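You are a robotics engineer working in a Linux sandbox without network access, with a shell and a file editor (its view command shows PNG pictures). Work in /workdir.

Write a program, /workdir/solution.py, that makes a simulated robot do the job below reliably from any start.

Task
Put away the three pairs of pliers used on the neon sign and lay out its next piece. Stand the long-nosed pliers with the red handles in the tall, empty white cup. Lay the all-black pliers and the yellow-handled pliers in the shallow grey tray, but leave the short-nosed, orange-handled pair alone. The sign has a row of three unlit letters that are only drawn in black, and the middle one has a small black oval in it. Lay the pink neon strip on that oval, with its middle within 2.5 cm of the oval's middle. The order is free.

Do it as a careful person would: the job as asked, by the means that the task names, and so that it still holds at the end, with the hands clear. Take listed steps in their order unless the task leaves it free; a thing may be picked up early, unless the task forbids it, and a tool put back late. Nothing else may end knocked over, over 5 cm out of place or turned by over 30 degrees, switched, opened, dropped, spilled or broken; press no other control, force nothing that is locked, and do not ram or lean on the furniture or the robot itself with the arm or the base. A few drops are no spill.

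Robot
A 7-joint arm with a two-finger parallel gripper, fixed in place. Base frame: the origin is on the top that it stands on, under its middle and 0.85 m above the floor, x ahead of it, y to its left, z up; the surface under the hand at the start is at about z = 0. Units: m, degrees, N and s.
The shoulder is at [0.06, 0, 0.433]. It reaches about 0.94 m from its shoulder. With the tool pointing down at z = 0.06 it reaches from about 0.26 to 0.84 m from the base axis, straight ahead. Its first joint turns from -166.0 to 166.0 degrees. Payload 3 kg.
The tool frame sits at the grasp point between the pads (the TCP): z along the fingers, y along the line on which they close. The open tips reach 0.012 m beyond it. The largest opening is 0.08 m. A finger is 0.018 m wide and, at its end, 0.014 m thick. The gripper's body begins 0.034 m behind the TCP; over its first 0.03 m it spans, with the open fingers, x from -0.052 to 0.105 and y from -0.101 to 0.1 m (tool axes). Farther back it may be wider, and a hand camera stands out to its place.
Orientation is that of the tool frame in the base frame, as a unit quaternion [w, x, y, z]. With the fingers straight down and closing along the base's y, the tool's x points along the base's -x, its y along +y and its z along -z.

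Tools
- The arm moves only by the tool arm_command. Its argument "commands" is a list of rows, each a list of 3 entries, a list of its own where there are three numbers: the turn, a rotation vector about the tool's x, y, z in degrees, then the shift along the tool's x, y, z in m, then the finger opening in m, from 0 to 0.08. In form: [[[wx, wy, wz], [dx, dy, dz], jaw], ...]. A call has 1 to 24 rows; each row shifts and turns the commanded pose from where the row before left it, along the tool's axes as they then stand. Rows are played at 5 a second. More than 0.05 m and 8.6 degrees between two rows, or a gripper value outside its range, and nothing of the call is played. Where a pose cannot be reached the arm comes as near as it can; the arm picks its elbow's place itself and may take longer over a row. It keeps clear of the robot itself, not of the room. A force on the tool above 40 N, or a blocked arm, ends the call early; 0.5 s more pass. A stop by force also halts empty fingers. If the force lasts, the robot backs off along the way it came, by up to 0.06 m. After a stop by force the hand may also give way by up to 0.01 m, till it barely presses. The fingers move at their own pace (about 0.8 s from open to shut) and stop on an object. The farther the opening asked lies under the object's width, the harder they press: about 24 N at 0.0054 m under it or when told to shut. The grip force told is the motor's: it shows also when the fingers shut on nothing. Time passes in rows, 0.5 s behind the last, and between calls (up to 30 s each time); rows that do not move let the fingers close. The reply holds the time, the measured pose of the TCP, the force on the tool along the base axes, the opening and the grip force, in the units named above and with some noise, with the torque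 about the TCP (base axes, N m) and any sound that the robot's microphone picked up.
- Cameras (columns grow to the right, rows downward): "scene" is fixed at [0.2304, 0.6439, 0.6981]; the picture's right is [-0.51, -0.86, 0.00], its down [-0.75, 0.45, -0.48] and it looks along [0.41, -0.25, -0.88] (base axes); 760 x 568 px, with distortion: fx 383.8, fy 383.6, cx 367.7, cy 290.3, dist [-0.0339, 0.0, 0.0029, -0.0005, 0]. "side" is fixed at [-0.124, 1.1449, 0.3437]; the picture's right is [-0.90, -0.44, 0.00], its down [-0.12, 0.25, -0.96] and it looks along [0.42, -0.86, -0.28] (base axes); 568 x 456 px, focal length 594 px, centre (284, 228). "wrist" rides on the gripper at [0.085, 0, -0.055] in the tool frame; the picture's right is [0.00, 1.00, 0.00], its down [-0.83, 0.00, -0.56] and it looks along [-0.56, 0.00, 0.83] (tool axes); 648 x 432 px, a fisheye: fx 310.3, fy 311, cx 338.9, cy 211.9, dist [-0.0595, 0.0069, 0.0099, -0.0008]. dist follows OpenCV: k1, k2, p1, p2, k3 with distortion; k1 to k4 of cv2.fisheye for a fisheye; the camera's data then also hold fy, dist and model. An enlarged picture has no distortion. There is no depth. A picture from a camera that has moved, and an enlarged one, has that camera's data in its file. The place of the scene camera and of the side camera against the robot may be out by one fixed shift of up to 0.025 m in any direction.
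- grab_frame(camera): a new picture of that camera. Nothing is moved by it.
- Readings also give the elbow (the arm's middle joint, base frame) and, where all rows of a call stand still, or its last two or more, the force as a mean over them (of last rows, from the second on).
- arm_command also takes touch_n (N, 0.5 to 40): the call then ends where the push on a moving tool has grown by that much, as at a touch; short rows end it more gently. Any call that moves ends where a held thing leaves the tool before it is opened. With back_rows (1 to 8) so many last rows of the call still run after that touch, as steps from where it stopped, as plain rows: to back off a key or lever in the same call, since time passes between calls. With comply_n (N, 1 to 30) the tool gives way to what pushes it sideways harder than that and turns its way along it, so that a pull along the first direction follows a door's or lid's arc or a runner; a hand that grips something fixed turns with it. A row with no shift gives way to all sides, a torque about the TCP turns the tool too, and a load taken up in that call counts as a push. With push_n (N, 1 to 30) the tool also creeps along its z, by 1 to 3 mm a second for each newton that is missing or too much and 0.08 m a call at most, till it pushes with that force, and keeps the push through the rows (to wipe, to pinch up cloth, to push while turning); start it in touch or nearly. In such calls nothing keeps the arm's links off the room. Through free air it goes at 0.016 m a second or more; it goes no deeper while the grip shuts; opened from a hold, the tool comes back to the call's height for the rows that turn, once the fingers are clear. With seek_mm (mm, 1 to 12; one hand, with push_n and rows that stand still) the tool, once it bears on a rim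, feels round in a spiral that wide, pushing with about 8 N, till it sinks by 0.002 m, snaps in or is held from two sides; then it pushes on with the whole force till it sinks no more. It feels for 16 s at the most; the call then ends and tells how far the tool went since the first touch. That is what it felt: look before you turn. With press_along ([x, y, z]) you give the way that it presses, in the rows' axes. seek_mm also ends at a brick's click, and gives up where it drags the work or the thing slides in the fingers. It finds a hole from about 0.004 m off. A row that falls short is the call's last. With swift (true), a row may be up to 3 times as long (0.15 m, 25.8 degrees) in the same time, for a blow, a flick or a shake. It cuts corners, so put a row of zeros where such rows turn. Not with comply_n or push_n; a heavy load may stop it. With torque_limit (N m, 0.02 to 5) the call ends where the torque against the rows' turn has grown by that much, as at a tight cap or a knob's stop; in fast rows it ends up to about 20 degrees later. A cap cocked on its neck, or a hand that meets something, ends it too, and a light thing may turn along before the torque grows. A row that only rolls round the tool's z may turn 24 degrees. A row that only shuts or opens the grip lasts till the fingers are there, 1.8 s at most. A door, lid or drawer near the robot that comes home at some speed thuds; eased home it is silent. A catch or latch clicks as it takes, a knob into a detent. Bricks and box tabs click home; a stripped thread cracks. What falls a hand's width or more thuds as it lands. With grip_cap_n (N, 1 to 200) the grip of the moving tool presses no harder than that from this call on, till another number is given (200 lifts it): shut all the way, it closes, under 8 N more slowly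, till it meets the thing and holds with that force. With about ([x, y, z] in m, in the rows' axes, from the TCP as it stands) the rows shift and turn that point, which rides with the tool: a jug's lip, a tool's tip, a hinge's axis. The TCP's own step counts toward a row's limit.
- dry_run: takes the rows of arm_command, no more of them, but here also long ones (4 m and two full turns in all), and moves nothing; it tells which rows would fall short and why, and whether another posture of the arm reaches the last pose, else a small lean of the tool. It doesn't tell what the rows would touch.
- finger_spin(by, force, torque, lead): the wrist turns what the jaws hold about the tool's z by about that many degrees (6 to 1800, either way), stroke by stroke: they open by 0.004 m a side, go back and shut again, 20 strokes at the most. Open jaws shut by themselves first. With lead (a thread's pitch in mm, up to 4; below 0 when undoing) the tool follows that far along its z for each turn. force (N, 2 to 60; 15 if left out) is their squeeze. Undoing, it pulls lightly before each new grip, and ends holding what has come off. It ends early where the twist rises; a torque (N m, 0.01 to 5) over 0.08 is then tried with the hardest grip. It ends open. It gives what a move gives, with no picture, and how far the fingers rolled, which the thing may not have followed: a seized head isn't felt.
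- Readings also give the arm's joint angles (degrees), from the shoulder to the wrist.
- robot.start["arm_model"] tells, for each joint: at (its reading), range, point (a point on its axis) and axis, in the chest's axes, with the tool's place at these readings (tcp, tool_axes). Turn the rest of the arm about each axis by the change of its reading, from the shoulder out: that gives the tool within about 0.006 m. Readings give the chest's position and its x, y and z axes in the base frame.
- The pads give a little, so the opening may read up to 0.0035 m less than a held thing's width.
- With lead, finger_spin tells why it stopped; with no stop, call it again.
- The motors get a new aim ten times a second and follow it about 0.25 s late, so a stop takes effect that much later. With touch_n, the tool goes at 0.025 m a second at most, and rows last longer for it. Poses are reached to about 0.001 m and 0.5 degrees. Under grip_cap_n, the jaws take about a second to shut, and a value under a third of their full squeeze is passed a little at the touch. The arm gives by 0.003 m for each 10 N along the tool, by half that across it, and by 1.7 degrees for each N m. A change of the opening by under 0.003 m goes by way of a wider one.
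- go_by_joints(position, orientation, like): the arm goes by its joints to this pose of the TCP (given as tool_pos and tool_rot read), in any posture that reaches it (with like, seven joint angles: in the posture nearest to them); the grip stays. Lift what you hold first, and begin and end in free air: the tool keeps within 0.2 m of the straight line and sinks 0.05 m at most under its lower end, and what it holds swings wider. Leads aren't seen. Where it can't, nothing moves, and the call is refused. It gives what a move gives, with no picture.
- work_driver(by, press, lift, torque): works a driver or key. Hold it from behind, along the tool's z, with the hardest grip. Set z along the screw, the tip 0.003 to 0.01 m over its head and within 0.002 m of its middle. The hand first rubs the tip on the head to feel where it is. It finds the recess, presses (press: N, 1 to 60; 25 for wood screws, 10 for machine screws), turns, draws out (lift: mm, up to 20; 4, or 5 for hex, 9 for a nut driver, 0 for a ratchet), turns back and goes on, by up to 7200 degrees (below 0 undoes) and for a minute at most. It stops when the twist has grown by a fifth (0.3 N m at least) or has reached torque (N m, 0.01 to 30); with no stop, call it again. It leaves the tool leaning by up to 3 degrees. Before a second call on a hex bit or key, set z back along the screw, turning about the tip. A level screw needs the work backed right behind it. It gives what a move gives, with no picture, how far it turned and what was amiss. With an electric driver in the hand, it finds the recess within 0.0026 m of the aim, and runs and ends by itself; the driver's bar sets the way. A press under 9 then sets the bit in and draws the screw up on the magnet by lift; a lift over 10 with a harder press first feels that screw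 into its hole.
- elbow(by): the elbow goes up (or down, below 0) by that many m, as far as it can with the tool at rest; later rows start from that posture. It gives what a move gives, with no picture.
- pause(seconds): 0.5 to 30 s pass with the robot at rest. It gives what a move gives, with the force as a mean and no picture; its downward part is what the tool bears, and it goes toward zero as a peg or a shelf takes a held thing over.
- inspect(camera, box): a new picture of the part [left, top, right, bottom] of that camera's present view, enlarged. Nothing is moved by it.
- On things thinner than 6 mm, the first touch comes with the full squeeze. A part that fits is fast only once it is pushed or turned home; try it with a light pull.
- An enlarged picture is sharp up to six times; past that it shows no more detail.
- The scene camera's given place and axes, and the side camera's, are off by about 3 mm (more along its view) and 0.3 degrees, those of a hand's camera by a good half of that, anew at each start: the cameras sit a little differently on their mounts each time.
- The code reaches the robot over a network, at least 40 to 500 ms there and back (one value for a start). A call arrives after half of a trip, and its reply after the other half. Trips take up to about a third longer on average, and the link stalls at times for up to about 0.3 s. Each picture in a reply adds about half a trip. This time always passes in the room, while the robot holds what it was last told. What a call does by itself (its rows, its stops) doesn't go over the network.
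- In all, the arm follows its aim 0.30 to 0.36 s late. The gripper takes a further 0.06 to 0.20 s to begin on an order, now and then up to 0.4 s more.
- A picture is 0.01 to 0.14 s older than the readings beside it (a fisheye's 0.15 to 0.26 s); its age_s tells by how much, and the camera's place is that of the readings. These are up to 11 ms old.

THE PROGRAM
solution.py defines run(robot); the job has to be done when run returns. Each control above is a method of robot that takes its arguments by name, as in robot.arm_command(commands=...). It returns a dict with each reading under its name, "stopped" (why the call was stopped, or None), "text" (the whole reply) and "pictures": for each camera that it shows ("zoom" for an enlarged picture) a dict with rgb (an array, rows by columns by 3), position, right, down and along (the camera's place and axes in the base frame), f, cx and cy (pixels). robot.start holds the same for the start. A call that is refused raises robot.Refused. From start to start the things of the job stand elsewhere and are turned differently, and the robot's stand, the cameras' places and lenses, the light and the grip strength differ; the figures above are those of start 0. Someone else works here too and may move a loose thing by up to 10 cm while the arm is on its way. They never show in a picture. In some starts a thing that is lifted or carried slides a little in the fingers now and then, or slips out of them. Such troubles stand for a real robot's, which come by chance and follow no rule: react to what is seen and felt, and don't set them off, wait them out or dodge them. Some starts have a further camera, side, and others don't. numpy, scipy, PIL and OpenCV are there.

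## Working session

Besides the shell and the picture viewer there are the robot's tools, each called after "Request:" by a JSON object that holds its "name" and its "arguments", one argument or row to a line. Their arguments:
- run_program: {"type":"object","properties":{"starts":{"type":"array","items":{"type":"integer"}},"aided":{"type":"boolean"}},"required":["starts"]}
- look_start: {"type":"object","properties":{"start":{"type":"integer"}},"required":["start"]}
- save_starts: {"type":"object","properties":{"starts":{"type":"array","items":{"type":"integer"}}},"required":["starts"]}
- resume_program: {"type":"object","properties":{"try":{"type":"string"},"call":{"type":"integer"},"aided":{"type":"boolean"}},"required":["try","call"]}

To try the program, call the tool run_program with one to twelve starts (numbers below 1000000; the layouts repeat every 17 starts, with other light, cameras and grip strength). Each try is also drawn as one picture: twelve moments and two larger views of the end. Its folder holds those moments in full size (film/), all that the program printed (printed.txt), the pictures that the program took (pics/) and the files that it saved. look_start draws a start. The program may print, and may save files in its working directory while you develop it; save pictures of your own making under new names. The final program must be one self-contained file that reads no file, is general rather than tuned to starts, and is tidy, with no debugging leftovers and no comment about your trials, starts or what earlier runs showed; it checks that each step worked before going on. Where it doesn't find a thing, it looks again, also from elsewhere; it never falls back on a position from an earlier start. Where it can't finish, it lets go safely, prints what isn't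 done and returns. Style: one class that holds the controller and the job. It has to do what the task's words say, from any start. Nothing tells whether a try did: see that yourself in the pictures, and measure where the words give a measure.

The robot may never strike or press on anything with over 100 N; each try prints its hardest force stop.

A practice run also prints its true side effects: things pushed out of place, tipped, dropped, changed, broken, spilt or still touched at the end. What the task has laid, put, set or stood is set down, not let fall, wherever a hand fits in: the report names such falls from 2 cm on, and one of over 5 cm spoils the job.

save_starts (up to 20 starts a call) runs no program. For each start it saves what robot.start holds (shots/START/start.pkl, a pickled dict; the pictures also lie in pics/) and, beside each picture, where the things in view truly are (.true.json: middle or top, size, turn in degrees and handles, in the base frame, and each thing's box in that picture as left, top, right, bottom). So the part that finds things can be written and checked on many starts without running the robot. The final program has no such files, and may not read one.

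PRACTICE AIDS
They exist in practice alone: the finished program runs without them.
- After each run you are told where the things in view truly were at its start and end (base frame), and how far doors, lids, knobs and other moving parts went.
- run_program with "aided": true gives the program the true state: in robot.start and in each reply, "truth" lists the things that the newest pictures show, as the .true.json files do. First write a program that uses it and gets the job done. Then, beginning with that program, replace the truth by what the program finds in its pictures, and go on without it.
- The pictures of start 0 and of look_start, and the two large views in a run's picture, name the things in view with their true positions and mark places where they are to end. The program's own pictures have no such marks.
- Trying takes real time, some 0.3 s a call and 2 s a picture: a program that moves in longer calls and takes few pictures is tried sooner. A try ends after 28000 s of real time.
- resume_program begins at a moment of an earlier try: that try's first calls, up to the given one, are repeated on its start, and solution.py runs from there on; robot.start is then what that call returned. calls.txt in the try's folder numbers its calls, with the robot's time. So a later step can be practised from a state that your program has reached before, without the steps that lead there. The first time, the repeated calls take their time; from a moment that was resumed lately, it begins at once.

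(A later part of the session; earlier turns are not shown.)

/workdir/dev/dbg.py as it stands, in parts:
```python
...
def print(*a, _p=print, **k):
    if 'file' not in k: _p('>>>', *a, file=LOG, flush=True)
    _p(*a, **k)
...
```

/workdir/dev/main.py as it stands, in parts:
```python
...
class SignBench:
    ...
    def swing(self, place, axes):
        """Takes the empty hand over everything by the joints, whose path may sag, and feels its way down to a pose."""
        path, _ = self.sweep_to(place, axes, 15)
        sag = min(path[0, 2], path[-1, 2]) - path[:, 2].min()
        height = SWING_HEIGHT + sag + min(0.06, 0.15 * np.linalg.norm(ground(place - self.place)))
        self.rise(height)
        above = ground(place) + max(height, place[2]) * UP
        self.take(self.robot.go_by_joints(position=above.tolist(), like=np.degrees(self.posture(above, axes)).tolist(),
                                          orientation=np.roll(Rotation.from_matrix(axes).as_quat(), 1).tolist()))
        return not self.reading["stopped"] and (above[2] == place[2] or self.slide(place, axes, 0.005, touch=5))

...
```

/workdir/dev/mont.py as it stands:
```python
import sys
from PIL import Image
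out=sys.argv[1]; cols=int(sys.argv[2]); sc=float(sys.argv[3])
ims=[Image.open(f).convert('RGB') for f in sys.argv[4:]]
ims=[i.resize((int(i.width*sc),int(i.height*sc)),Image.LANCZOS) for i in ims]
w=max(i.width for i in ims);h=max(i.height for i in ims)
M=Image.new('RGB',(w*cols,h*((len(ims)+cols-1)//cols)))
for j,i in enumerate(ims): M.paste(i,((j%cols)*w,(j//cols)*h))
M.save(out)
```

Request:
{"name": "run_program", "arguments": {
  "starts": [142,143,144,145,146,147,148,149,150,151,152,158]
}}

```text
start 142: the program ran to its end; ended at 407 s after 186 calls; force stops 0; side effects: none; picture: runs/026_start142/film.png
truly, at the start (base frame, m): long nose pliers middle [0.45, 0.006, 0.009], turned -104.0 degrees; white pen cup top [0.069, 0.532, 0.004], turned 145.0 degrees; black side pliers middle [0.528, -0.007, 0.009], turned 87.0 degrees; tray for cut strokes top [0.412, 0.65, 0.003], turned 90.0 degrees; yellow and black pliers middle [0.578, -0.079, 0.009], turned 113.0 degrees; pink neon piece middle [0.397, 0.328, 0.01], turned 90.0 degrees; upper letter outline top [0.485, 0.193, 0.004], turned 90.0 degrees; length of soft neon flex middle [0.186, 0.24, 0.005]; moving handle of the long nose pliers middle [0.471, 0.022, 0.009], turned to 0.0 degrees (shut 0.0, open 32.0); neon sign middle [0.622, 0.176, 0.008], turned 90.0 degrees; segment middle [0.669, 0.165, 0.01], turned to 0.0 degrees (shut -60.0, open 60.0); segment middle [0.668, 0.155, 0.01], turned to 0.0 degrees (shut -60.0, open 60.0); segment middle [0.667, 0.145, 0.01], turned to 0.0 degrees (shut -60.0, open 60.0); longer bendable neon piece middle [0.666, 0.132, 0.01], turned 84.0 degrees; moving handle of the black side pliers middle [0.51, -0.006, 0.009], turned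 to 0.0 degrees (shut 0.0, open 32.0)
truly, at the end (base frame, m): long nose pliers middle [0.062, 0.524, 0.082], turned 0.0 degrees; white pen cup top [0.069, 0.532, 0.004], turned 144.0 degrees; black side pliers middle [0.438, 0.629, 0.009], turned 29.0 degrees; tray for cut strokes top [0.412, 0.65, 0.003], turned 90.0 degrees; yellow and black pliers middle [0.354, 0.672, 0.009], turned 64.0 degrees; pink neon piece middle [0.494, 0.166, 0.01], turned 33.0 degrees; upper letter outline top [0.485, 0.193, 0.004], turned 90.0 degrees; moving handle of the long nose pliers middle [0.052, 0.539, 0.1], turned to -0.0 degrees (shut 0.0, open 32.0); marker pen middle [0.23, 0.8, 0.009], turned 170.0 degrees; moving handle of the yellow and black pliers middle [0.334, 0.676, 0.009], turned to -0.0 degrees (shut 0.0, open 32.0)
truly, parts that move: moving handle of the long nose pliers turns from 0 (shut) to 32 (open) degrees: 0 at the start, 0 to 0 on the way, -0 at the end; segment turns from -60 (shut) to 60 (open) degrees: 0 at the start, 0 to 0 on the way, 0 at the end; segment turns from -60 (shut) to 60 (open) degrees: 0 at the start, 0 to 0 on the way, 0 at the end; segment turns from -60 (shut) to 60 (open) degrees: 0 at the start, 0 to 0 on the way, 0 at the end; moving handle of the black side pliers turns from 0 (shut) to 32 (open) degrees: 0 at the start, 0 to 0 on the way, 0 at the end; moving handle of the yellow and black pliers turns from 0 (shut) to 32 (open) degrees: -0 at the start, -0 to -0 on the way, -0 at the end; segment turns from -60 (shut) to 60 (open) degrees: -0 at the start, -0 to -0 on the way, -0 at the end; temperature dial turns from 0 (shut) to 270 (open) degrees: 180 at the start, 180 to 180 on the way, 180 at the end
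pink strip onto the oval: it slipped out of the fingers
All done.

start 143: the program ran to its end; ended at 682 s after 253 calls; force stops 0; side effects: layout marker was pushed out of place; stroke tray was pushed out of place; picture: runs/026_start143/film.png
truly, at the start (base frame, m): long nose pliers middle [0.45, 0.056, 0.009], turned -104.0 degrees; white pen cup top [0.023, 0.545, 0.004], turned 130.0 degrees; black side pliers middle [0.528, 0.043, 0.009], turned 87.0 degrees; tray for cut strokes top [0.412, 0.7, 0.003], turned 90.0 degrees; yellow and black pliers middle [0.578, -0.029, 0.009], turned 113.0 degrees; pink neon piece middle [0.397, 0.378, 0.01], turned 90.0 degrees; upper letter outline top [0.485, 0.243, 0.004], turned 90.0 degrees; glue bottle middle [0.65, 0.05, 0.044], turned 110.0 degrees; moving handle of the black side pliers middle [0.51, 0.044, 0.009], turned to 0.0 degrees (shut 0.0, open 32.0); moving handle of the long nose pliers middle [0.471, 0.072, 0.009], turned to 0.0 degrees (shut 0.0, open 32.0); moving handle of the yellow and black pliers middle [0.563, -0.042, 0.009], turned to -0.0 degrees (shut 0.0, open 32.0); longer bendable neon piece middle [0.666, 0.182, 0.01], turned 84.0 degrees; shorter bendable neon piece middle [0.654, -0.078, 0.01], turned -10.0 degrees; segment middle [0.667, 0.195, 0.01], turned to 0.0 degrees (shut -60.0, open 60.0); soldering iron middle [0.398, -0.173, 0.107], turned -54.0 degrees; segment middle [0.668, 0.205, 0.01], turned to 0.0 degrees (shut -60.0, open 60.0)
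truly, at the end (base frame, m): long nose pliers middle [0.015, 0.537, 0.084], turned -5.0 degrees; white pen cup top [0.025, 0.545, 0.004], turned 130.0 degrees; black side pliers middle [0.42, 0.722, 0.005], turned -149.0 degrees; yellow and black pliers middle [0.578, -0.029, 0.009], turned 113.0 degrees; pink neon piece middle [0.49, 0.221, 0.01], turned 35.0 degrees; upper letter outline top [0.485, 0.243, 0.004], turned 90.0 degrees; moving handle of the long nose pliers middle [0.009, 0.557, 0.102], turned to 5.2 degrees (shut 0.0, open 32.0)
truly, parts that move: moving handle of the black side pliers turns from 0 (shut) to 32 (open) degrees: 0 at the start, 0 to 0 on the way, 0 at the end; moving handle of the long nose pliers turns from 0 (shut) to 32 (open) degrees: 0 at the start, 0 to 5.2 on the way, 5.2 at the end; moving handle of the yellow and black pliers turns from 0 (shut) to 32 (open) degrees: -0 at the start, -0 to -0 on the way, -0 at the end; segment turns from -60 (shut) to 60 (open) degrees: 0 at the start, 0 to 0 on the way, 0 at the end; segment turns from -60 (shut) to 60 (open) degrees: 0 at the start, 0 to 0 on the way, 0 at the end; segment turns from -60 (shut) to 60 (open) degrees: 0 at the start, 0 to 0 on the way, 0 at the end; segment turns from -60 (shut) to 60 (open) degrees: -0 at the start, -0 to -0 on the way, -0 at the end; segment turns from -60 (shut) to 60 (open) degrees: -0 at the start, -0 to -0 on the way, -0 at the end
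black pliers into the tray: it slipped out of the fingers
black pliers into the tray: it slipped out of the fingers
black pliers into the tray: the fingers did not get round it
black pliers into the tray: no grasp is within reach
yellow pliers into the tray: no grasp is within reach
black pliers into the tray: no grasp is within reach
yellow pliers into the tray: no grasp is within reach
black pliers into the tray: no grasp is within reach
yellow pliers into the tray: no grasp is within reach
Not done: black pliers into the tray, yellow pliers into the tray

start 144: the program ran to its end; ended at 381 s after 190 calls; force stops 0; side effects: none; picture: runs/026_start144/film.png
truly, at the start (base frame, m): long nose pliers middle [0.45, 0.056, 0.009], turned -104.0 degrees; white pen cup top [0.109, 0.738, 0.004], turned 170.0 degrees; black side pliers middle [0.528, 0.043, 0.009], turned 87.0 degrees; tray for cut strokes top [0.412, 0.7, 0.003], turned 90.0 degrees; yellow and black pliers middle [0.578, -0.029, 0.009], turned 113.0 degrees; pink neon piece middle [0.397, 0.378, 0.01], turned 90.0 degrees; upper letter outline top [0.485, 0.243, 0.004], turned 90.0 degrees; length of soft neon flex middle [0.186, 0.29, 0.005]; solder reel middle [0.198, -0.006, 0.016], turned -80.0 degrees
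truly, at the end (base frame, m): long nose pliers middle [0.1, 0.736, 0.082], turned -21.0 degrees; white pen cup top [0.109, 0.738, 0.004], turned 170.0 degrees; black side pliers middle [0.426, 0.682, 0.009], turned -152.0 degrees; tray for cut strokes top [0.412, 0.7, 0.003], turned 90.0 degrees; yellow and black pliers middle [0.357, 0.709, 0.009], turned 61.0 degrees; pink neon piece middle [0.494, 0.219, 0.01], turned 33.0 degrees; upper letter outline top [0.485, 0.243, 0.004], turned 90.0 degrees; moving handle of the long nose pliers middle [0.098, 0.754, 0.101], turned to -0.0 degrees (shut 0.0, open 32.0); marker pen middle [0.23, 0.85, 0.009], turned 170.0 degrees; small spray bottle trigger middle [0.21, 1.069, 0.18], turned to -0.0 degrees (shut 0.0, open 20.0); moving handle of the yellow and black pliers middle [0.337, 0.713, 0.009], turned to -0.0 degrees (shut 0.0, open 32.0); sponge middle [0.21, 0.98, 0.016]
truly, parts that move: moving handle of the black side pliers turns from 0 (shut) to 32 (open) degrees: 0 at the start, 0 to 0 on the way, 0 at the end; moving handle of the long nose pliers turns from 0 (shut) to 32 (open) degrees: 0 at the start, 0 to 7.3 on the way, -0 at the end; segment turns from -60 (shut) to 60 (open) degrees: 0 at the start, 0 to 0 on the way, 0 at the end; moving handle of the yellow and black pliers turns from 0 (shut) to 32 (open) degrees: -0 at the start, -0 to -0 on the way, -0 at the end; segment turns from -60 (shut) to 60 (open) degrees: 0 at the start, 0 to 0 on the way, 0 at the end; segment turns from -60 (shut) to 60 (open) degrees: 0 at the start, 0 to 0 on the way, 0 at the end; segment turns from -60 (shut) to 60 (open) degrees: -0 at the start, -0 to -0 on the way, -0 at the end; segment turns from -60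 (shut) to 60 (open) degrees: -0 at the start, -0 to -0 on the way, -0 at the end
red pliers into the cup: the fingers did not get round it
All done.

start 145: the program ran to its end; ended at 373 s after 185 calls; force stops 0; side effects: none; picture: runs/026_start145/film.png
truly, at the start (base frame, m): long nose pliers middle [0.45, 0.006, 0.009], turned -104.0 degrees; white pen cup top [0.107, 0.6, 0.004], turned -86.0 degrees; black side pliers middle [0.528, -0.007, 0.009], turned 87.0 degrees; tray for cut strokes top [0.412, 0.65, 0.003], turned 90.0 degrees; yellow and black pliers middle [0.578, -0.079, 0.009], turned 113.0 degrees; pink neon piece middle [0.397, 0.328, 0.01], turned 90.0 degrees; upper letter outline top [0.485, 0.193, 0.004], turned 90.0 degrees; soldering iron middle [0.398, -0.223, 0.107], turned -54.0 degrees; moving handle of the yellow and black pliers middle [0.563, -0.092, 0.009], turned to -0.0 degrees (shut 0.0, open 32.0); moving handle of the black side pliers middle [0.51, -0.006, 0.009], turned to 0.0 degrees (shut 0.0, open 32.0); moving handle of the long nose pliers middle [0.471, 0.022, 0.009], turned to 0.0 degrees (shut 0.0, open 32.0); glue bottle middle [0.65, 0.0, 0.044], turned 110.0 degrees; shorter bendable neon piece middle [0.654, -0.128, 0.01], turned -10.0 degrees; temperature dial middle [0.436, -0.279, 0.066], turned to 180.0 degrees (shut 0.0, open 270.0); soldering station switch middle [0.454, -0.268, 0.037], turned to 12.0 degrees (shut -12.0, open 12.0); longer bendable neon piece middle [0.666, 0.132, 0.01], turned 84.0 degrees
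truly, at the end (base frame, m): long nose pliers middle [0.105, 0.596, 0.082], turned -16.0 degrees; white pen cup top [0.113, 0.598, 0.004], turned -86.0 degrees; black side pliers middle [0.44, 0.629, 0.009], turned 28.0 degrees; tray for cut strokes top [0.412, 0.65, 0.003], turned 90.0 degrees; yellow and black pliers middle [0.355, 0.672, 0.009], turned 62.0 degrees; pink neon piece middle [0.491, 0.168, 0.01], turned 35.0 degrees; upper letter outline top [0.485, 0.193, 0.004], turned 90.0 degrees; moving handle of the long nose pliers middle [0.1, 0.613, 0.101], turned to 0.2 degrees (shut 0.0, open 32.0); marker pen middle [0.23, 0.8, 0.009], turned 170.0 degrees; moving handle of the yellow and black pliers middle [0.335, 0.676, 0.009], turned to -0.0 degrees (shut 0.0, open 32.0)
truly, parts that move: moving handle of the yellow and black pliers turns from 0 (shut) to 32 (open) degrees: -0 at the start, -0 to -0 on the way, -0 at the end; moving handle of the black side pliers turns from 0 (shut) to 32 (open) degrees: 0 at the start, 0 to 0 on the way, 0 at the end; moving handle of the long nose pliers turns from 0 (shut) to 32 (open) degrees: 0 at the start, 0 to 0.2 on the way, 0.2 at the end; temperature dial turns from 0 (shut) to 270 (open) degrees: 180 at the start, 180 to 180 on the way, 180 at the end; soldering station switch turns from -12 (shut) to 12 (open) degrees: 12 at the start, 12 to 12 on the way, 12 at the end; segment turns from -60 (shut) to 60 (open) degrees: 0 at the start, 0 to 0 on the way, 0 at the end; segment turns from -60 (shut) to 60 (open) degrees: 0 at the start, 0 to 0 on the way, 0 at the end; segment turns from -60 (shut) to 60 (open) degrees: 0 at the start, 0 to 0 on the way, 0 at the end
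pink strip onto the oval: the fingers did not get round it
All done.

start 146: the program ran to its end; ended at 666 s after 241 calls; force stops 0; side effects: stroke tray was pushed out of place; layout marker was pushed out of place; sponge was pushed out of place; picture: runs/026_start146/film.png
truly, at the start (base frame, m): long nose pliers middle [0.45, 0.056, 0.009], turned -104.0 degrees; white pen cup top [0.094, 0.47, 0.004], turned -32.0 degrees; black side pliers middle [0.528, 0.043, 0.009], turned 87.0 degrees; tray for cut strokes top [0.413, 0.7, 0.003], turned 90.0 degrees; yellow and black pliers middle [0.578, -0.029, 0.009], turned 113.0 degrees; pink neon piece middle [0.397, 0.378, 0.01], turned 90.0 degrees; upper letter outline top [0.485, 0.242, 0.004], turned 90.0 degrees; length of soft neon flex middle [0.186, 0.289, 0.005]
truly, at the end (base frame, m): long nose pliers middle [0.088, 0.465, 0.082], turned -20.0 degrees; white pen cup top [0.097, 0.469, 0.004], turned -32.0 degrees; black side pliers middle [0.277, 0.816, 0.005], turned -101.0 degrees; tray for cut strokes top [0.218, 0.986, 0.003], turned 122.0 degrees; yellow and black pliers middle [0.579, -0.029, 0.009], turned 112.0 degrees; pink neon piece middle [0.499, 0.221, 0.01], turned 35.0 degrees; upper letter outline top [0.485, 0.242, 0.004], turned 90.0 degrees; moving handle of the long nose pliers middle [0.088, 0.485, 0.101], turned to 5.0 degrees (shut 0.0, open 32.0); length of soft neon flex middle [0.186, 0.289, 0.005]
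truly, parts that move: moving handle of the black side pliers turns from 0 (shut) to 32 (open) degrees: 0 at the start, 0 to 0 on the way, -0 at the end; moving handle of the long nose pliers turns from 0 (shut) to 32 (open) degrees: 0 at the start, 0 to 5 on the way, 5 at the end; moving handle of the yellow and black pliers turns from 0 (shut) to 32 (open) degrees: -0 at the start, -0 to -0 on the way, 0 at the end; segment turns from -60 (shut) to 60 (open) degrees: 0 at the start, 0 to 0 on the way, 0 at the end; temperature dial turns from 0 (shut) to 270 (open) degrees: 180 at the start, 180 to 180 on the way, 180 at the end; segment turns from -60 (shut) to 60 (open) degrees: 0 at the start, 0 to 0 on the way, 0 at the end; segment turns from -60 (shut) to 60 (open) degrees: 0 at the start, 0 to 0 on the way, 0 at the end; segment turns from -60 (shut) to 60 (open) degrees: 0 at the start, 0 to 0 on the way, 0 at the end
black pliers into the tray: it slipped out of the fingers
black pliers into the tray: no grasp is within reach
yellow pliers into the tray: no grasp is within reach
black pliers into the tray: no grasp is within reach
yellow pliers into the tray: no grasp is within reach
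black pliers into the tray: no grasp is within reach
yellow pliers into the tray: no grasp is within reach
Not done: black pliers into the tray, yellow pliers into the tray

start 147: the program ran to its end; ended at 1113 s after 365 calls; force stops 0; side effects: pliers black tipped; stroke tray was pushed out of place; layout marker was pushed out of place; picture: runs/026_start147/film.png
truly, at the start (base frame, m): long nose pliers middle [0.45, 0.106, 0.009], turned -104.0 degrees; white pen cup top [0.159, 0.692, 0.004], turned 98.0 degrees; black side pliers middle [0.528, 0.093, 0.009], turned 87.0 degrees; tray for cut strokes top [0.412, 0.75, 0.003], turned 90.0 degrees; yellow and black pliers middle [0.578, 0.021, 0.009], turned 113.0 degrees; pink neon piece middle [0.397, 0.428, 0.01], turned 90.0 degrees; upper letter outline top [0.485, 0.293, 0.004], turned 90.0 degrees; length of soft neon flex middle [0.186, 0.34, 0.005]
truly, at the end (base frame, m): long nose pliers middle [0.152, 0.689, 0.082], turned -20.0 degrees; white pen cup top [0.161, 0.692, 0.004], turned 98.0 degrees; black side pliers middle [0.518, 0.088, 0.009], turned 86.0 degrees; tray for cut strokes top [0.316, 0.879, 0.003], turned 126.0 degrees; yellow and black pliers middle [0.317, 0.797, 0.015], turned -167.0 degrees; pink neon piece middle [0.494, 0.268, 0.01], turned 34.0 degrees; upper letter outline top [0.485, 0.293, 0.004], turned 90.0 degrees; moving handle of the long nose pliers middle [0.149, 0.707, 0.1], turned to -0.0 degrees (shut 0.0, open 32.0); moving handle of the yellow and black pliers middle [0.325, 0.781, 0.024], turned to 0.4 degrees (shut 0.0, open 32.0); marker pen middle [0.208, 0.936, 0.008], turned -144.0 degrees
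truly, parts that move: moving handle of the black side pliers turns from 0 (shut) to 32 (open) degrees: 0 at the start, 0 to 6.7 on the way, -0 at the end; moving handle of the long nose pliers turns from 0 (shut) to 32 (open) degrees: 0 at the start, 0 to 0 on the way, -0 at the end; segment turns from -60 (shut) to 60 (open) degrees: 0 at the start, 0 to 0 on the way, 0 at the end; segment turns from -60 (shut) to 60 (open) degrees: 0 at the start, 0 to 0 on the way, 0 at the end; segment turns from -60 (shut) to 60 (open) degrees: 0 at the start, 0 to 0 on the way, 0 at the end; moving handle of the yellow and black pliers turns from 0 (shut) to 32 (open) degrees: -0 at the start, -0 to 0.6 on the way, 0.4 at the end; segment turns from -60 (shut) to 60 (open) degrees: -0 at the start, -0 to -0 on the way, -0 at the end; segment turns from -60 (shut) to 60 (open) degrees: -0 at the start, -0 to -0 on the way, -0 at the end
black pliers into the tray: it slipped out of the fingers
black pliers into the tray: it slipped out of the fingers
black pliers into the tray: there is no free place within reach
black pliers into the tray: there is no free place within reach
black pliers into the tray: there is no free place within reach
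black pliers into the tray: there is no free place within reach
black pliers into the tray: there is no free place within reach
yellow pliers into the tray: the fingers did not get round it
yellow pliers into the tray: the fingers did not get round it
yellow pliers into the tray: the fingers did not get round it
yellow pliers into the tray: it slipped out of the fingers
yellow pliers into the tray: no grasp is within reach
black pliers into the tray: no grasp is within reach
yellow pliers into the tray: no grasp is within reach
black pliers into the tray: no grasp is within reach
yellow pliers into the tray: no grasp is within reach
Not done: black pliers into the tray, yellow pliers into the tray

start 148: the program ran to its end; ended at 515 s after 249 calls; force stops 0; side effects: none; picture: runs/026_start148/film.png
truly, at the start (base frame, m): long nose pliers middle [0.45, 0.006, 0.009], turned -104.0 degrees; white pen cup top [0.03, 0.577, 0.004], turned 178.0 degrees; black side pliers middle [0.528, -0.007, 0.009], turned 87.0 degrees; tray for cut strokes top [0.412, 0.65, 0.003], turned 90.0 degrees; yellow and black pliers middle [0.578, -0.079, 0.009], turned 113.0 degrees; pink neon piece middle [0.397, 0.328, 0.01], turned 90.0 degrees; upper letter outline top [0.485, 0.193, 0.004], turned 90.0 degrees; soldering iron middle [0.398, -0.223, 0.107], turned -54.0 degrees; moving handle of the long nose pliers middle [0.471, 0.022, 0.009], turned to 0.0 degrees (shut 0.0, open 32.0); moving handle of the black side pliers middle [0.51, -0.006, 0.009], turned to 0.0 degrees (shut 0.0, open 32.0); moving handle of the yellow and black pliers middle [0.563, -0.092, 0.009], turned to -0.0 degrees (shut 0.0, open 32.0); glue bottle middle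 [0.65, 0.0, 0.044], turned 110.0 degrees; temperature dial middle [0.436, -0.279, 0.066], turned to 180.0 degrees (shut 0.0, open 270.0); soldering station switch middle [0.454, -0.268, 0.037], turned to 12.0 degrees (shut -12.0, open 12.0); longer bendable neon piece middle [0.666, 0.132, 0.01], turned 84.0 degrees; neon sign middle [0.622, 0.176, 0.008], turned 90.0 degrees
truly, at the end (base frame, m): long nose pliers middle [0.025, 0.568, 0.082], turned -5.0 degrees; white pen cup top [0.033, 0.578, 0.004], turned 179.0 degrees; black side pliers middle [0.41, 0.657, 0.009], turned 24.0 degrees; tray for cut strokes top [0.412, 0.65, 0.003], turned 90.0 degrees; yellow and black pliers middle [0.448, 0.61, 0.009], turned -147.0 degrees; pink neon piece middle [0.488, 0.171, 0.01], turned 35.0 degrees; upper letter outline top [0.485, 0.193, 0.004], turned 90.0 degrees; moving handle of the long nose pliers middle [0.016, 0.585, 0.1], turned to -0.0 degrees (shut 0.0, open 32.0); marker pen middle [0.23, 0.8, 0.009], turned 170.0 degrees
truly, parts that move: moving handle of the long nose pliers turns from 0 (shut) to 32 (open) degrees: 0 at the start, 0 to 0 on the way, -0 at the end; moving handle of the black side pliers turns from 0 (shut) to 32 (open) degrees: 0 at the start, 0 to 1.9 on the way, 1.5 at the end; moving handle of the yellow and black pliers turns from 0 (shut) to 32 (open) degrees: -0 at the start, -0 to -0 on the way, -0 at the end; temperature dial turns from 0 (shut) to 270 (open) degrees: 180 at the start, 180 to 180 on the way, 180 at the end; soldering station switch turns from -12 (shut) to 12 (open) degrees: 12 at the start, 12 to 12 on the way, 12 at the end; segment turns from -60 (shut) to 60 (open) degrees: 0 at the start, 0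 to 0 on the way, 0 at the end; segment turns from -60 (shut) to 60 (open) degrees: 0 at the start, 0 to 0 on the way, 0 at the end; segment turns from -60 (shut) to 60 (open) degrees: 0 at the start, 0 to 0 on the way, 0 at the end
black pliers into the tray: it slipped out of the fingers
yellow pliers into the tray: it slipped out of the fingers
red pliers into the cup: it slipped out of the fingers
pink strip onto the oval: it slipped out of the fingers
All done.

start 149: the program ran to its end; ended at 334 s after 168 calls; force stops 0; side effects: none; picture: runs/026_start149/film.png
truly, at the start (base frame, m): long nose pliers middle [0.45, 0.056, 0.009], turned -104.0 degrees; white pen cup top [0.182, 0.693, 0.004], turned 161.0 degrees; black side pliers middle [0.528, 0.043, 0.009], turned 87.0 degrees; tray for cut strokes top [0.413, 0.7, 0.003], turned 90.0 degrees; yellow and black pliers middle [0.578, -0.029, 0.009], turned 113.0 degrees; pink neon piece middle [0.397, 0.378, 0.01], turned 90.0 degrees; upper letter outline top [0.485, 0.242, 0.004], turned 90.0 degrees; moving handle of the long nose pliers middle [0.471, 0.072, 0.009], turned to 0.0 degrees (shut 0.0, open 32.0); moving handle of the black side pliers middle [0.51, 0.044, 0.009], turned to 0.0 degrees (shut 0.0, open 32.0); neon sign middle [0.622, 0.226, 0.008], turned 90.0 degrees; length of soft neon flex middle [0.186, 0.289, 0.005]; segment middle [0.669, 0.214, 0.01], turned to 0.0 degrees (shut -60.0, open 60.0); segment middle [0.668, 0.204, 0.01], turned to 0.0 degrees (shut -60.0, open 60.0); segment middle [0.667, 0.194, 0.01], turned to 0.0 degrees (shut -60.0, open 60.0); longer bendable neon piece middle [0.666, 0.182, 0.01], turned 84.0 degrees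; glue bottle middle [0.65, 0.05, 0.044], turned 110.0 degrees
truly, at the end (base frame, m): long nose pliers middle [0.173, 0.688, 0.082], turned -19.0 degrees; white pen cup top [0.182, 0.693, 0.004], turned 161.0 degrees; black side pliers middle [0.432, 0.678, 0.009], turned -151.0 degrees; tray for cut strokes top [0.413, 0.7, 0.003], turned 90.0 degrees; yellow and black pliers middle [0.355, 0.721, 0.009], turned 90.0 degrees; pink neon piece middle [0.492, 0.218, 0.01], turned 35.0 degrees; upper letter outline top [0.485, 0.242, 0.004], turned 90.0 degrees; moving handle of the long nose pliers middle [0.169, 0.706, 0.101], turned to -0.0 degrees (shut 0.0, open 32.0); moving handle of the yellow and black pliers middle [0.336, 0.715, 0.009], turned to -0.0 degrees (shut 0.0, open 32.0); marker pen middle [0.23, 0.85, 0.009], turned 170.0 degrees; small spray bottle trigger middle [0.21, 1.069, 0.18], turned to -0.0 degrees (shut 0.0, open 20.0); moving handle of the black side pliers middle [0.441, 0.662, 0.009], turned to 0.0 degrees (shut 0.0, open 32.0); sponge middle [0.21, 0.98, 0.016]
truly, parts that move: moving handle of the long nose pliers turns from 0 (shut) to 32 (open) degrees: 0 at the start, 0 to 0 on the way, -0 at the end; moving handle of the black side pliers turns from 0 (shut) to 32 (open) degrees: 0 at the start, 0 to 0 on the way, 0 at the end; segment turns from -60 (shut) to 60 (open) degrees: 0 at the start, 0 to 0 on the way, 0 at the end; segment turns from -60 (shut) to 60 (open) degrees: 0 at the start, 0 to 0 on the way, 0 at the end; segment turns from -60 (shut) to 60 (open) degrees: 0 at the start, 0 to 0 on the way, 0 at the end; moving handle of the yellow and black pliers turns from 0 (shut) to 32 (open) degrees: -0 at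 the start, -0 to -0 on the way, -0 at the end; segment turns from -60 (shut) to 60 (open) degrees: -0 at the start, -0 to -0 on the way, -0 at the end; segment turns from -60 (shut) to 60 (open) degrees: -0 at the start, -0 to -0 on the way, -0 at the end
All done.

start 150: the program ran to its end; ended at 531 s after 242 calls; force stops 0; side effects: none; picture: runs/026_start150/film.png
truly, at the start (base frame, m): long nose pliers middle [0.45, 0.056, 0.009], turned -104.0 degrees; white pen cup top [0.081, 0.575, 0.004], turned -40.0 degrees; black side pliers middle [0.528, 0.043, 0.009], turned 87.0 degrees; tray for cut strokes top [0.413, 0.7, 0.003], turned 90.0 degrees; yellow and black pliers middle [0.578, -0.029, 0.009], turned 113.0 degrees; pink neon piece middle [0.397, 0.378, 0.01], turned 90.0 degrees; upper letter outline top [0.485, 0.242, 0.004], turned 90.0 degrees; moving handle of the long nose pliers middle [0.471, 0.072, 0.009], turned to 0.0 degrees (shut 0.0, open 32.0); moving handle of the black side pliers middle [0.51, 0.044, 0.009], turned to 0.0 degrees (shut 0.0, open 32.0); neon sign middle [0.622, 0.226, 0.008], turned 90.0 degrees; longer bendable neon piece middle [0.666, 0.182, 0.01], turned 84.0 degrees; segment middle [0.667, 0.194, 0.01], turned to 0.0 degrees (shut -60.0, open 60.0); segment middle [0.668, 0.204, 0.01], turned to 0.0 degrees (shut -60.0, open 60.0); glue bottle middle [0.65, 0.05, 0.044], turned 110.0 degrees; segment middle [0.669, 0.214, 0.01], turned to 0.0 degrees (shut -60.0, open 60.0); moving handle of the yellow and black pliers middle [0.563, -0.042, 0.009], turned to -0.0 degrees (shut 0.0, open 32.0)
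truly, at the end (base frame, m): long nose pliers middle [0.075, 0.567, 0.082], turned -16.0 degrees; white pen cup top [0.084, 0.573, 0.004], turned -41.0 degrees; black side pliers middle [0.401, 0.702, 0.009], turned 27.0 degrees; tray for cut strokes top [0.412, 0.7, 0.003], turned 90.0 degrees; yellow and black pliers middle [0.457, 0.659, 0.009], turned -146.0 degrees; pink neon piece middle [0.495, 0.215, 0.01], turned 35.0 degrees; upper letter outline top [0.485, 0.242, 0.004], turned 90.0 degrees; moving handle of the long nose pliers middle [0.071, 0.587, 0.101], turned to 2.4 degrees (shut 0.0, open 32.0); marker pen middle [0.23, 0.85, 0.009], turned 170.0 degrees
truly, parts that move: moving handle of the long nose pliers turns from 0 (shut) to 32 (open) degrees: 0 at the start, 0 to 2.4 on the way, 2.4 at the end; moving handle of the black side pliers turns from 0 (shut) to 32 (open) degrees: 0 at the start, 0 to 0 on the way, 0 at the end; segment turns from -60 (shut) to 60 (open) degrees: 0 at the start, 0 to 0 on the way, 0 at the end; segment turns from -60 (shut) to 60 (open) degrees: 0 at the start, 0 to 0 on the way, 0 at the end; segment turns from -60 (shut) to 60 (open) degrees: 0 at the start, 0 to 0 on the way, 0 at the end; moving handle of the yellow and black pliers turns from 0 (shut) to 32 (open) degrees: -0 at the start, -0 to 0.1 on the way, -0 at the end; segment turns from -60 (shut) to 60 (open) degrees: -0 at the start, -0 to -0 on the way, -0 at the end; segment turns from -60 (shut) to 60 (open) degrees: -0 at the start, -0 to -0 on the way, -0 at the end
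black pliers into the tray: it slipped out of the fingers
yellow pliers into the tray: it slipped out of the fingers
yellow pliers into the tray: the fingers did not get round it
yellow pliers into the tray: it slipped out of the fingers
All done.

start 151: the program ran to its end; ended at 348 s after 166 calls; force stops 0; side effects: none; picture: runs/026_start151/film.png
truly, at the start (base frame, m): long nose pliers middle [0.45, 0.006, 0.009], turned -104.0 degrees; white pen cup top [0.067, 0.562, 0.004], turned 20.0 degrees; black side pliers middle [0.528, -0.007, 0.009], turned 87.0 degrees; tray for cut strokes top [0.413, 0.65, 0.003], turned 90.0 degrees; yellow and black pliers middle [0.578, -0.079, 0.009], turned 113.0 degrees; pink neon piece middle [0.397, 0.328, 0.01], turned 90.0 degrees; upper letter outline top [0.485, 0.192, 0.004], turned 90.0 degrees; length of soft neon flex middle [0.186, 0.239, 0.005]
truly, at the end (base frame, m): long nose pliers middle [0.059, 0.558, 0.082], turned -24.0 degrees; white pen cup top [0.069, 0.562, 0.004], turned 20.0 degrees; black side pliers middle [0.441, 0.631, 0.009], turned 29.0 degrees; tray for cut strokes top [0.413, 0.65, 0.003], turned 90.0 degrees; yellow and black pliers middle [0.369, 0.688, 0.009], turned 31.0 degrees; pink neon piece middle [0.49, 0.169, 0.01], turned 33.0 degrees; upper letter outline top [0.485, 0.192, 0.004], turned 90.0 degrees; moving handle of the long nose pliers middle [0.058, 0.577, 0.101], turned to 1.6 degrees (shut 0.0, open 32.0); marker pen middle [0.23, 0.8, 0.009], turned 170.0 degrees
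truly, parts that move: moving handle of the black side pliers turns from 0 (shut) to 32 (open) degrees: 0 at the start, 0 to 0 on the way, 0 at the end; moving handle of the long nose pliers turns from 0 (shut) to 32 (open) degrees: 0 at the start, 0 to 1.6 on the way, 1.6 at the end; moving handle of the yellow and black pliers turns from 0 (shut) to 32 (open) degrees: -0 at the start, -0 to -0 on the way, -0 at the end; segment turns from -60 (shut) to 60 (open) degrees: 0 at the start, 0 to 0 on the way, 0 at the end; segment turns from -60 (shut) to 60 (open) degrees: -0 at the start, -0 to -0 on the way, -0 at the end; segment turns from -60 (shut) to 60 (open) degrees: -0 at the start, -0 to -0 on the way, -0 at the end; segment turns from -60 (shut) to 60 (open) degrees: 0 at the start, 0 to 0 on the way, 0 at the end; segment turns from -60 (shut) to 60 (open) degrees: 0 at the start, 0 to 0 on the way, 0 at the end
All done.

start 152: the program ran to its end; ended at 387 s after 185 calls; force stops 0; side effects: none; picture: runs/026_start152/film.png
truly, at the start (base frame, m): long nose pliers middle [0.45, 0.056, 0.009], turned -104.0 degrees; white pen cup top [0.083, 0.573, 0.004], turned 179.0 degrees; black side pliers middle [0.528, 0.043, 0.009], turned 87.0 degrees; tray for cut strokes top [0.412, 0.7, 0.003], turned 90.0 degrees; yellow and black pliers middle [0.578, -0.029, 0.009], turned 113.0 degrees; pink neon piece middle [0.397, 0.378, 0.01], turned 90.0 degrees; upper letter outline top [0.485, 0.243, 0.004], turned 90.0 degrees; neon sign middle [0.622, 0.226, 0.008], turned 90.0 degrees; segment middle [0.668, 0.205, 0.01], turned to 0.0 degrees (shut -60.0, open 60.0); segment middle [0.669, 0.215, 0.01], turned to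 0.0 degrees (shut -60.0, open 60.0); segment middle [0.667, 0.195, 0.01], turned to 0.0 degrees (shut -60.0, open 60.0); longer bendable neon piece middle [0.666, 0.182, 0.01], turned 84.0 degrees; moving handle of the long nose pliers middle [0.471, 0.072, 0.009], turned to 0.0 degrees (shut 0.0, open 32.0); moving handle of the black side pliers middle [0.51, 0.044, 0.009], turned to 0.0 degrees (shut 0.0, open 32.0); glue bottle middle [0.65, 0.05, 0.044], turned 110.0 degrees; moving handle of the yellow and black pliers middle [0.563, -0.042, 0.009], turned to -0.0 degrees (shut 0.0, open 32.0)
truly, at the end (base frame, m): long nose pliers middle [0.08, 0.566, 0.082], turned -16.0 degrees; black side pliers middle [0.373, 0.708, 0.009], turned -151.0 degrees; tray for cut strokes top [0.412, 0.7, 0.003], turned 90.0 degrees; yellow and black pliers middle [0.452, 0.66, 0.009], turned -147.0 degrees; pink neon piece middle [0.49, 0.217, 0.01], turned 35.0 degrees; upper letter outline top [0.485, 0.243, 0.004], turned 90.0 degrees; moving handle of the long nose pliers middle [0.074, 0.584, 0.1], turned to -0.0 degrees (shut 0.0, open 32.0); marker pen middle [0.23, 0.85, 0.009], turned 170.0 degrees
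truly, parts that move: segment turns from -60 (shut) to 60 (open) degrees: 0 at the start, 0 to 0 on the way, 0 at the end; segment turns from -60 (shut) to 60 (open) degrees: 0 at the start, 0 to 0 on the way, 0 at the end; segment turns from -60 (shut) to 60 (open) degrees: 0 at the start, 0 to 0 on the way, 0 at the end; moving handle of the long nose pliers turns from 0 (shut) to 32 (open) degrees: 0 at the start, 0 to 0 on the way, -0 at the end; moving handle of the black side pliers turns from 0 (shut) to 32 (open) degrees: 0 at the start, 0 to 0 on the way, 0 at the end; moving handle of the yellow and black pliers turns from 0 (shut) to 32 (open) degrees: -0 at the start, -0 to -0 on the way, -0 at the end; segment turns from -60 (shut) to 60 (open) degrees: -0 at the start, -0 to -0 on the way, -0 at the end; segment turns from -60 (shut) to 60 (open) degrees: -0 at the start, -0 to -0 on the way, -0 at the end
pink strip onto the oval: the fingers did not get round it
All done.

start 158: the program ran to its end; ended at 355 s after 165 calls; force stops 0; side effects: none; picture: runs/026_start158/film.png
truly, at the start (base frame, m): long nose pliers middle [0.322, -0.314, 0.009], turned -149.0 degrees; white pen cup top [0.348, 0.387, 0.004], turned 135.0 degrees; black side pliers middle [0.368, -0.379, 0.009], turned 42.0 degrees; tray for cut strokes top [0.751, 0.168, 0.003], turned 45.0 degrees; yellow and black pliers middle [0.353, -0.465, 0.009], turned 68.0 degrees; pink neon piece middle [0.512, -0.049, 0.01], turned 45.0 degrees; upper letter outline top [0.479, -0.207, 0.004], turned 45.0 degrees; marker pen middle [0.728, 0.403, 0.009], turned 125.0 degrees; length of soft neon flex middle [0.301, 0.038, 0.005]
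truly, at the end (base frame, m): long nose pliers middle [0.341, 0.385, 0.082], turned -42.0 degrees; white pen cup top [0.35, 0.385, 0.004], turned 136.0 degrees; black side pliers middle [0.759, 0.132, 0.009], turned -18.0 degrees; tray for cut strokes top [0.751, 0.168, 0.003], turned 45.0 degrees; yellow and black pliers middle [0.723, 0.221, 0.009], turned 15.0 degrees; pink neon piece middle [0.468, -0.229, 0.01], turned -42.0 degrees; upper letter outline top [0.479, -0.207, 0.004], turned 45.0 degrees; moving handle of the long nose pliers middle [0.345, 0.403, 0.101], turned to -0.0 degrees (shut 0.0, open 32.0)
truly, parts that move: moving handle of the black side pliers turns from 0 (shut) to 32 (open) degrees: 0 at the start, 0 to 0 on the way, 0 at the end; moving handle of the long nose pliers turns from 0 (shut) to 32 (open) degrees: 0 at the start, 0 to 0 on the way, -0 at the end; moving handle of the yellow and black pliers turns from 0 (shut) to 32 (open) degrees: -0 at the start, -0 to -0 on the way, -0 at the end; segment turns from -60 (shut) to 60 (open) degrees: 0 at the start, 0 to 0 on the way, 0 at the end; segment turns from -60 (shut) to 60 (open) degrees: 0 at the start, 0 to 0 on the way, 0 at the end; segment turns from -60 (shut) to 60 (open) degrees: 0 at the start, 0 to 0 on the way, 0 at the end; segment turns from -60 (shut) to 60 (open) degrees: -0 at the start, -0 to -0 on the way, -0 at the end; segment turns from -60 (shut) to 60 (open) degrees: -0 at the start, -0 to -0 on the way, -0 at the end
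All done.
```

View /workdir/runs/026_start146/film.png

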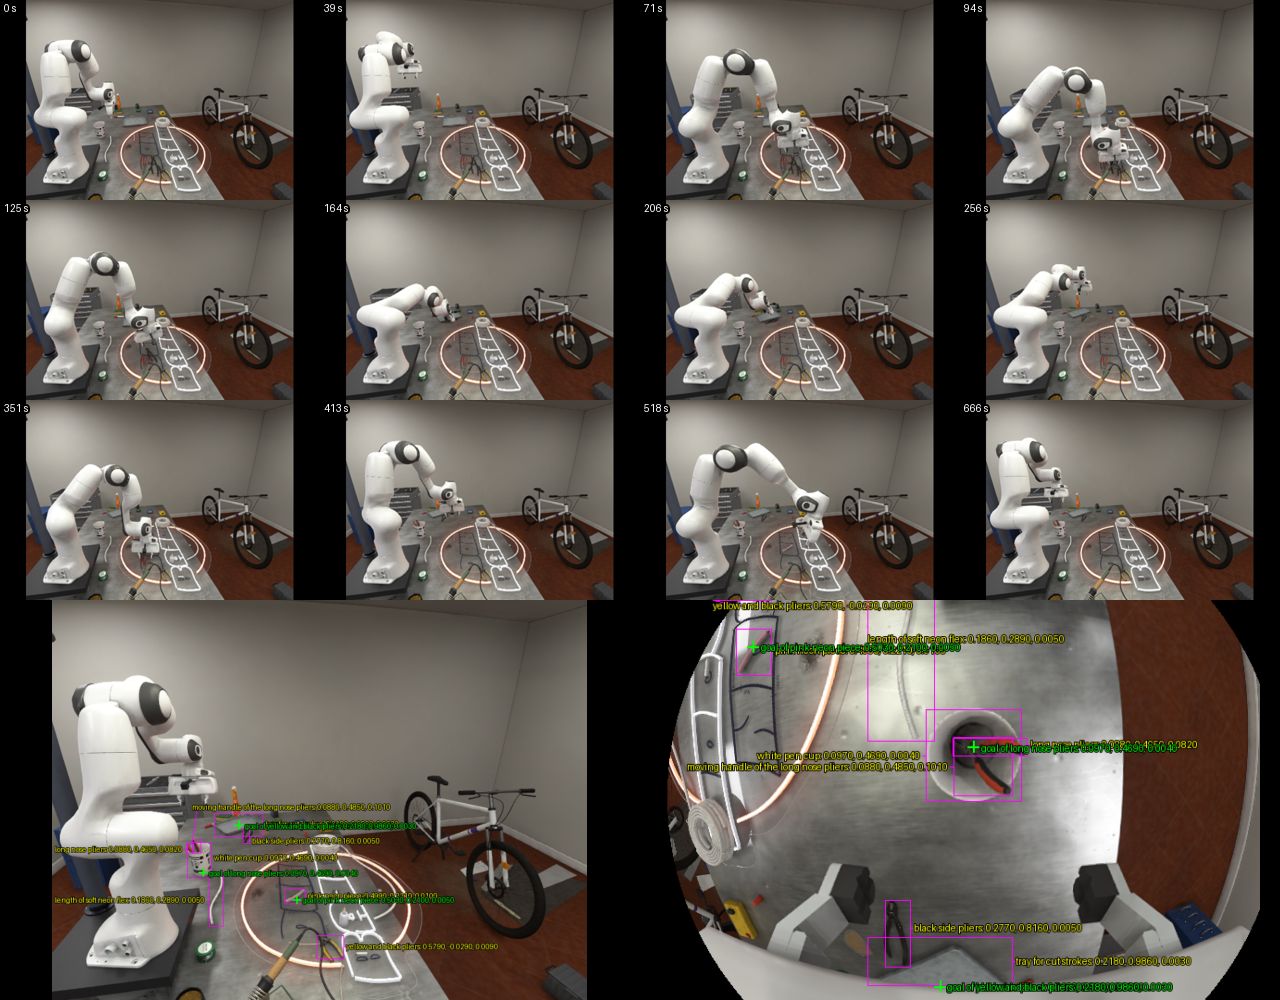

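```bash
cd /workdir; cp dev/main.py dev/main_026.py; for s in 143 146 147; do echo $s; sed -n 24,62p runs/026_start$s/calls.txt | sed 's/arm_command/a/; s/go_by_joints/J/; s/ s / /' | tr '\n' ';'; echo; ls runs/026_start$s/pics | grep png | head -14 | tr '\n' ' '; echo; done; cat dev/pic.py
```

```text
143
24 71.8 a;25 75.8 a;26 79.1 a;27 82.4 a;28 83.3 a;29 85.1 a;30 86.2 pause;31 86.3 inspect;32 88.5 a;33 93.7 a;34 96.0 a;35 97.8 a;36 102.0 J;37 103.1 pause;38 103.3 inspect;39 110.7 J;40 116.3 a;41 117.6 a;42 118.7 pause;43 118.9 inspect;44 123.1 a;45 127.1 a;46 130.2 a;47 133.1 a;48 134.1 a;49 135.6 a;50 136.9 pause;51 137.0 inspect;52 139.3 a;53 141.9 a;54 143.0 pause;55 143.1 inspect;56 145.6 a;57 148.9 a;58 152.8 a;59 153.8 a;60 155.3 a;61 156.7 a;62 157.8 a;
000_scene.png 000_side.png 000_wrist.png 005_zoom.png 009_zoom.png 013_zoom.png 017_zoom.png 024_zoom.png 031_zoom.png 042_zoom.png 051_zoom.png 058_zoom.png 068_zoom.png 073_zoom.png 
146
24 79.4 a;25 83.3 a;26 86.7 a;27 90.5 a;28 91.6 a;29 93.6 a;30 94.9 pause;31 95.2 inspect;32 97.7 a;33 100.8 a;34 103.2 a;35 105.4 a;36 108.8 J;37 110.0 pause;38 110.4 inspect;39 117.3 J;40 123.1 a;41 124.8 a;42 126.1 pause;43 126.4 inspect;44 130.7 a;45 134.8 a;46 138.4 a;47 140.8 a;48 141.9 a;49 143.9 a;50 145.2 pause;51 145.5 inspect;52 147.8 a;53 152.7 a;54 154.0 pause;55 154.3 inspect;56 157.0 a;57 160.3 a;58 164.1 a;59 165.3 a;60 167.0 a;61 168.4 a;62 169.9 a;
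000_scene.png 000_side.png 000_wrist.png 005_zoom.png 009_zoom.png 013_zoom.png 017_zoom.png 024_zoom.png 031_zoom.png 042_zoom.png 051_zoom.png 058_zoom.png 068_zoom.png 073_zoom.png 
147
24 81.4 a;25 84.6 a;26 88.6 a;27 89.8 a;28 91.5 a;29 92.9 pause;30 93.2 inspect;31 95.5 a;32 98.9 a;33 101.1 a;34 103.1 a;35 106.4 J;36 107.7 pause;37 108.0 inspect;38 114.6 J;39 120.4 a;40 122.0 a;41 123.3 pause;42 123.6 inspect;43 128.1 a;44 132.3 a;45 135.7 a;46 139.0 a;47 140.2 a;48 142.0 a;49 143.3 pause;50 143.6 inspect;51 146.1 a;52 152.3 a;53 155.7 a;54 157.0 pause;55 157.3 inspect;56 160.0 a;57 163.4 a;58 168.7 a;59 170.0 a;60 171.8 a;61 173.1 a;62 174.5 a;
000_scene.png 000_side.png 000_wrist.png 004_zoom.png 008_zoom.png 012_zoom.png 016_zoom.png 023_zoom.png 030_zoom.png 041_zoom.png 051_zoom.png 058_zoom.png 068_zoom.png 074_zoom.png 
import sys,subprocess
from data import *
fs=[]
for a in sys.argv[3:]:
    run,c=a.split(':'); fs.append([s[0] for s in shots(run) if s[2]==int(c)][0])
subprocess.run(['python3','/workdir/dev/mont.py','/workdir/dev/a.png',sys.argv[1],sys.argv[2]]+fs)
```

```bash
cd /workdir; for s in 143 146 147; do ls runs/026_start$s/pics | grep zoom.png | sed -n 6,17p | tr '\n' ' '; echo; grep inspect runs/026_start$s/calls.txt | sed -n 6,17p | awk '{printf $1" "}'; echo; done; cd dev; P=/workdir/runs/026_start146/pics; python3 mont.py a.png 4 0.5 $(ls $P/*zoom.png | sed -n 7,18p); python3 -c "
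from PIL import Image; print(Image.open('a.png').size)"
```

```text
031_zoom.png 042_zoom.png 051_zoom.png 058_zoom.png 068_zoom.png 073_zoom.png 087_zoom.png 092_zoom.png 098_zoom.png 108_zoom.png 112_zoom.png 119_zoom.png 
23 31 38 43 51 55 67 71 76 84 88 94 
031_zoom.png 042_zoom.png 051_zoom.png 058_zoom.png 068_zoom.png 073_zoom.png 087_zoom.png 092_zoom.png 098_zoom.png 108_zoom.png 113_zoom.png 127_zoom.png 
23 31 38 43 51 55 67 71 76 84 88 100 
030_zoom.png 041_zoom.png 051_zoom.png 058_zoom.png 068_zoom.png 074_zoom.png 089_zoom.png 093_zoom.png 099_zoom.png 109_zoom.png 113_zoom.png 124_zoom.png 
22 30 37 42 50 55 67 71 76 84 88 97 
(1296, 972)
```

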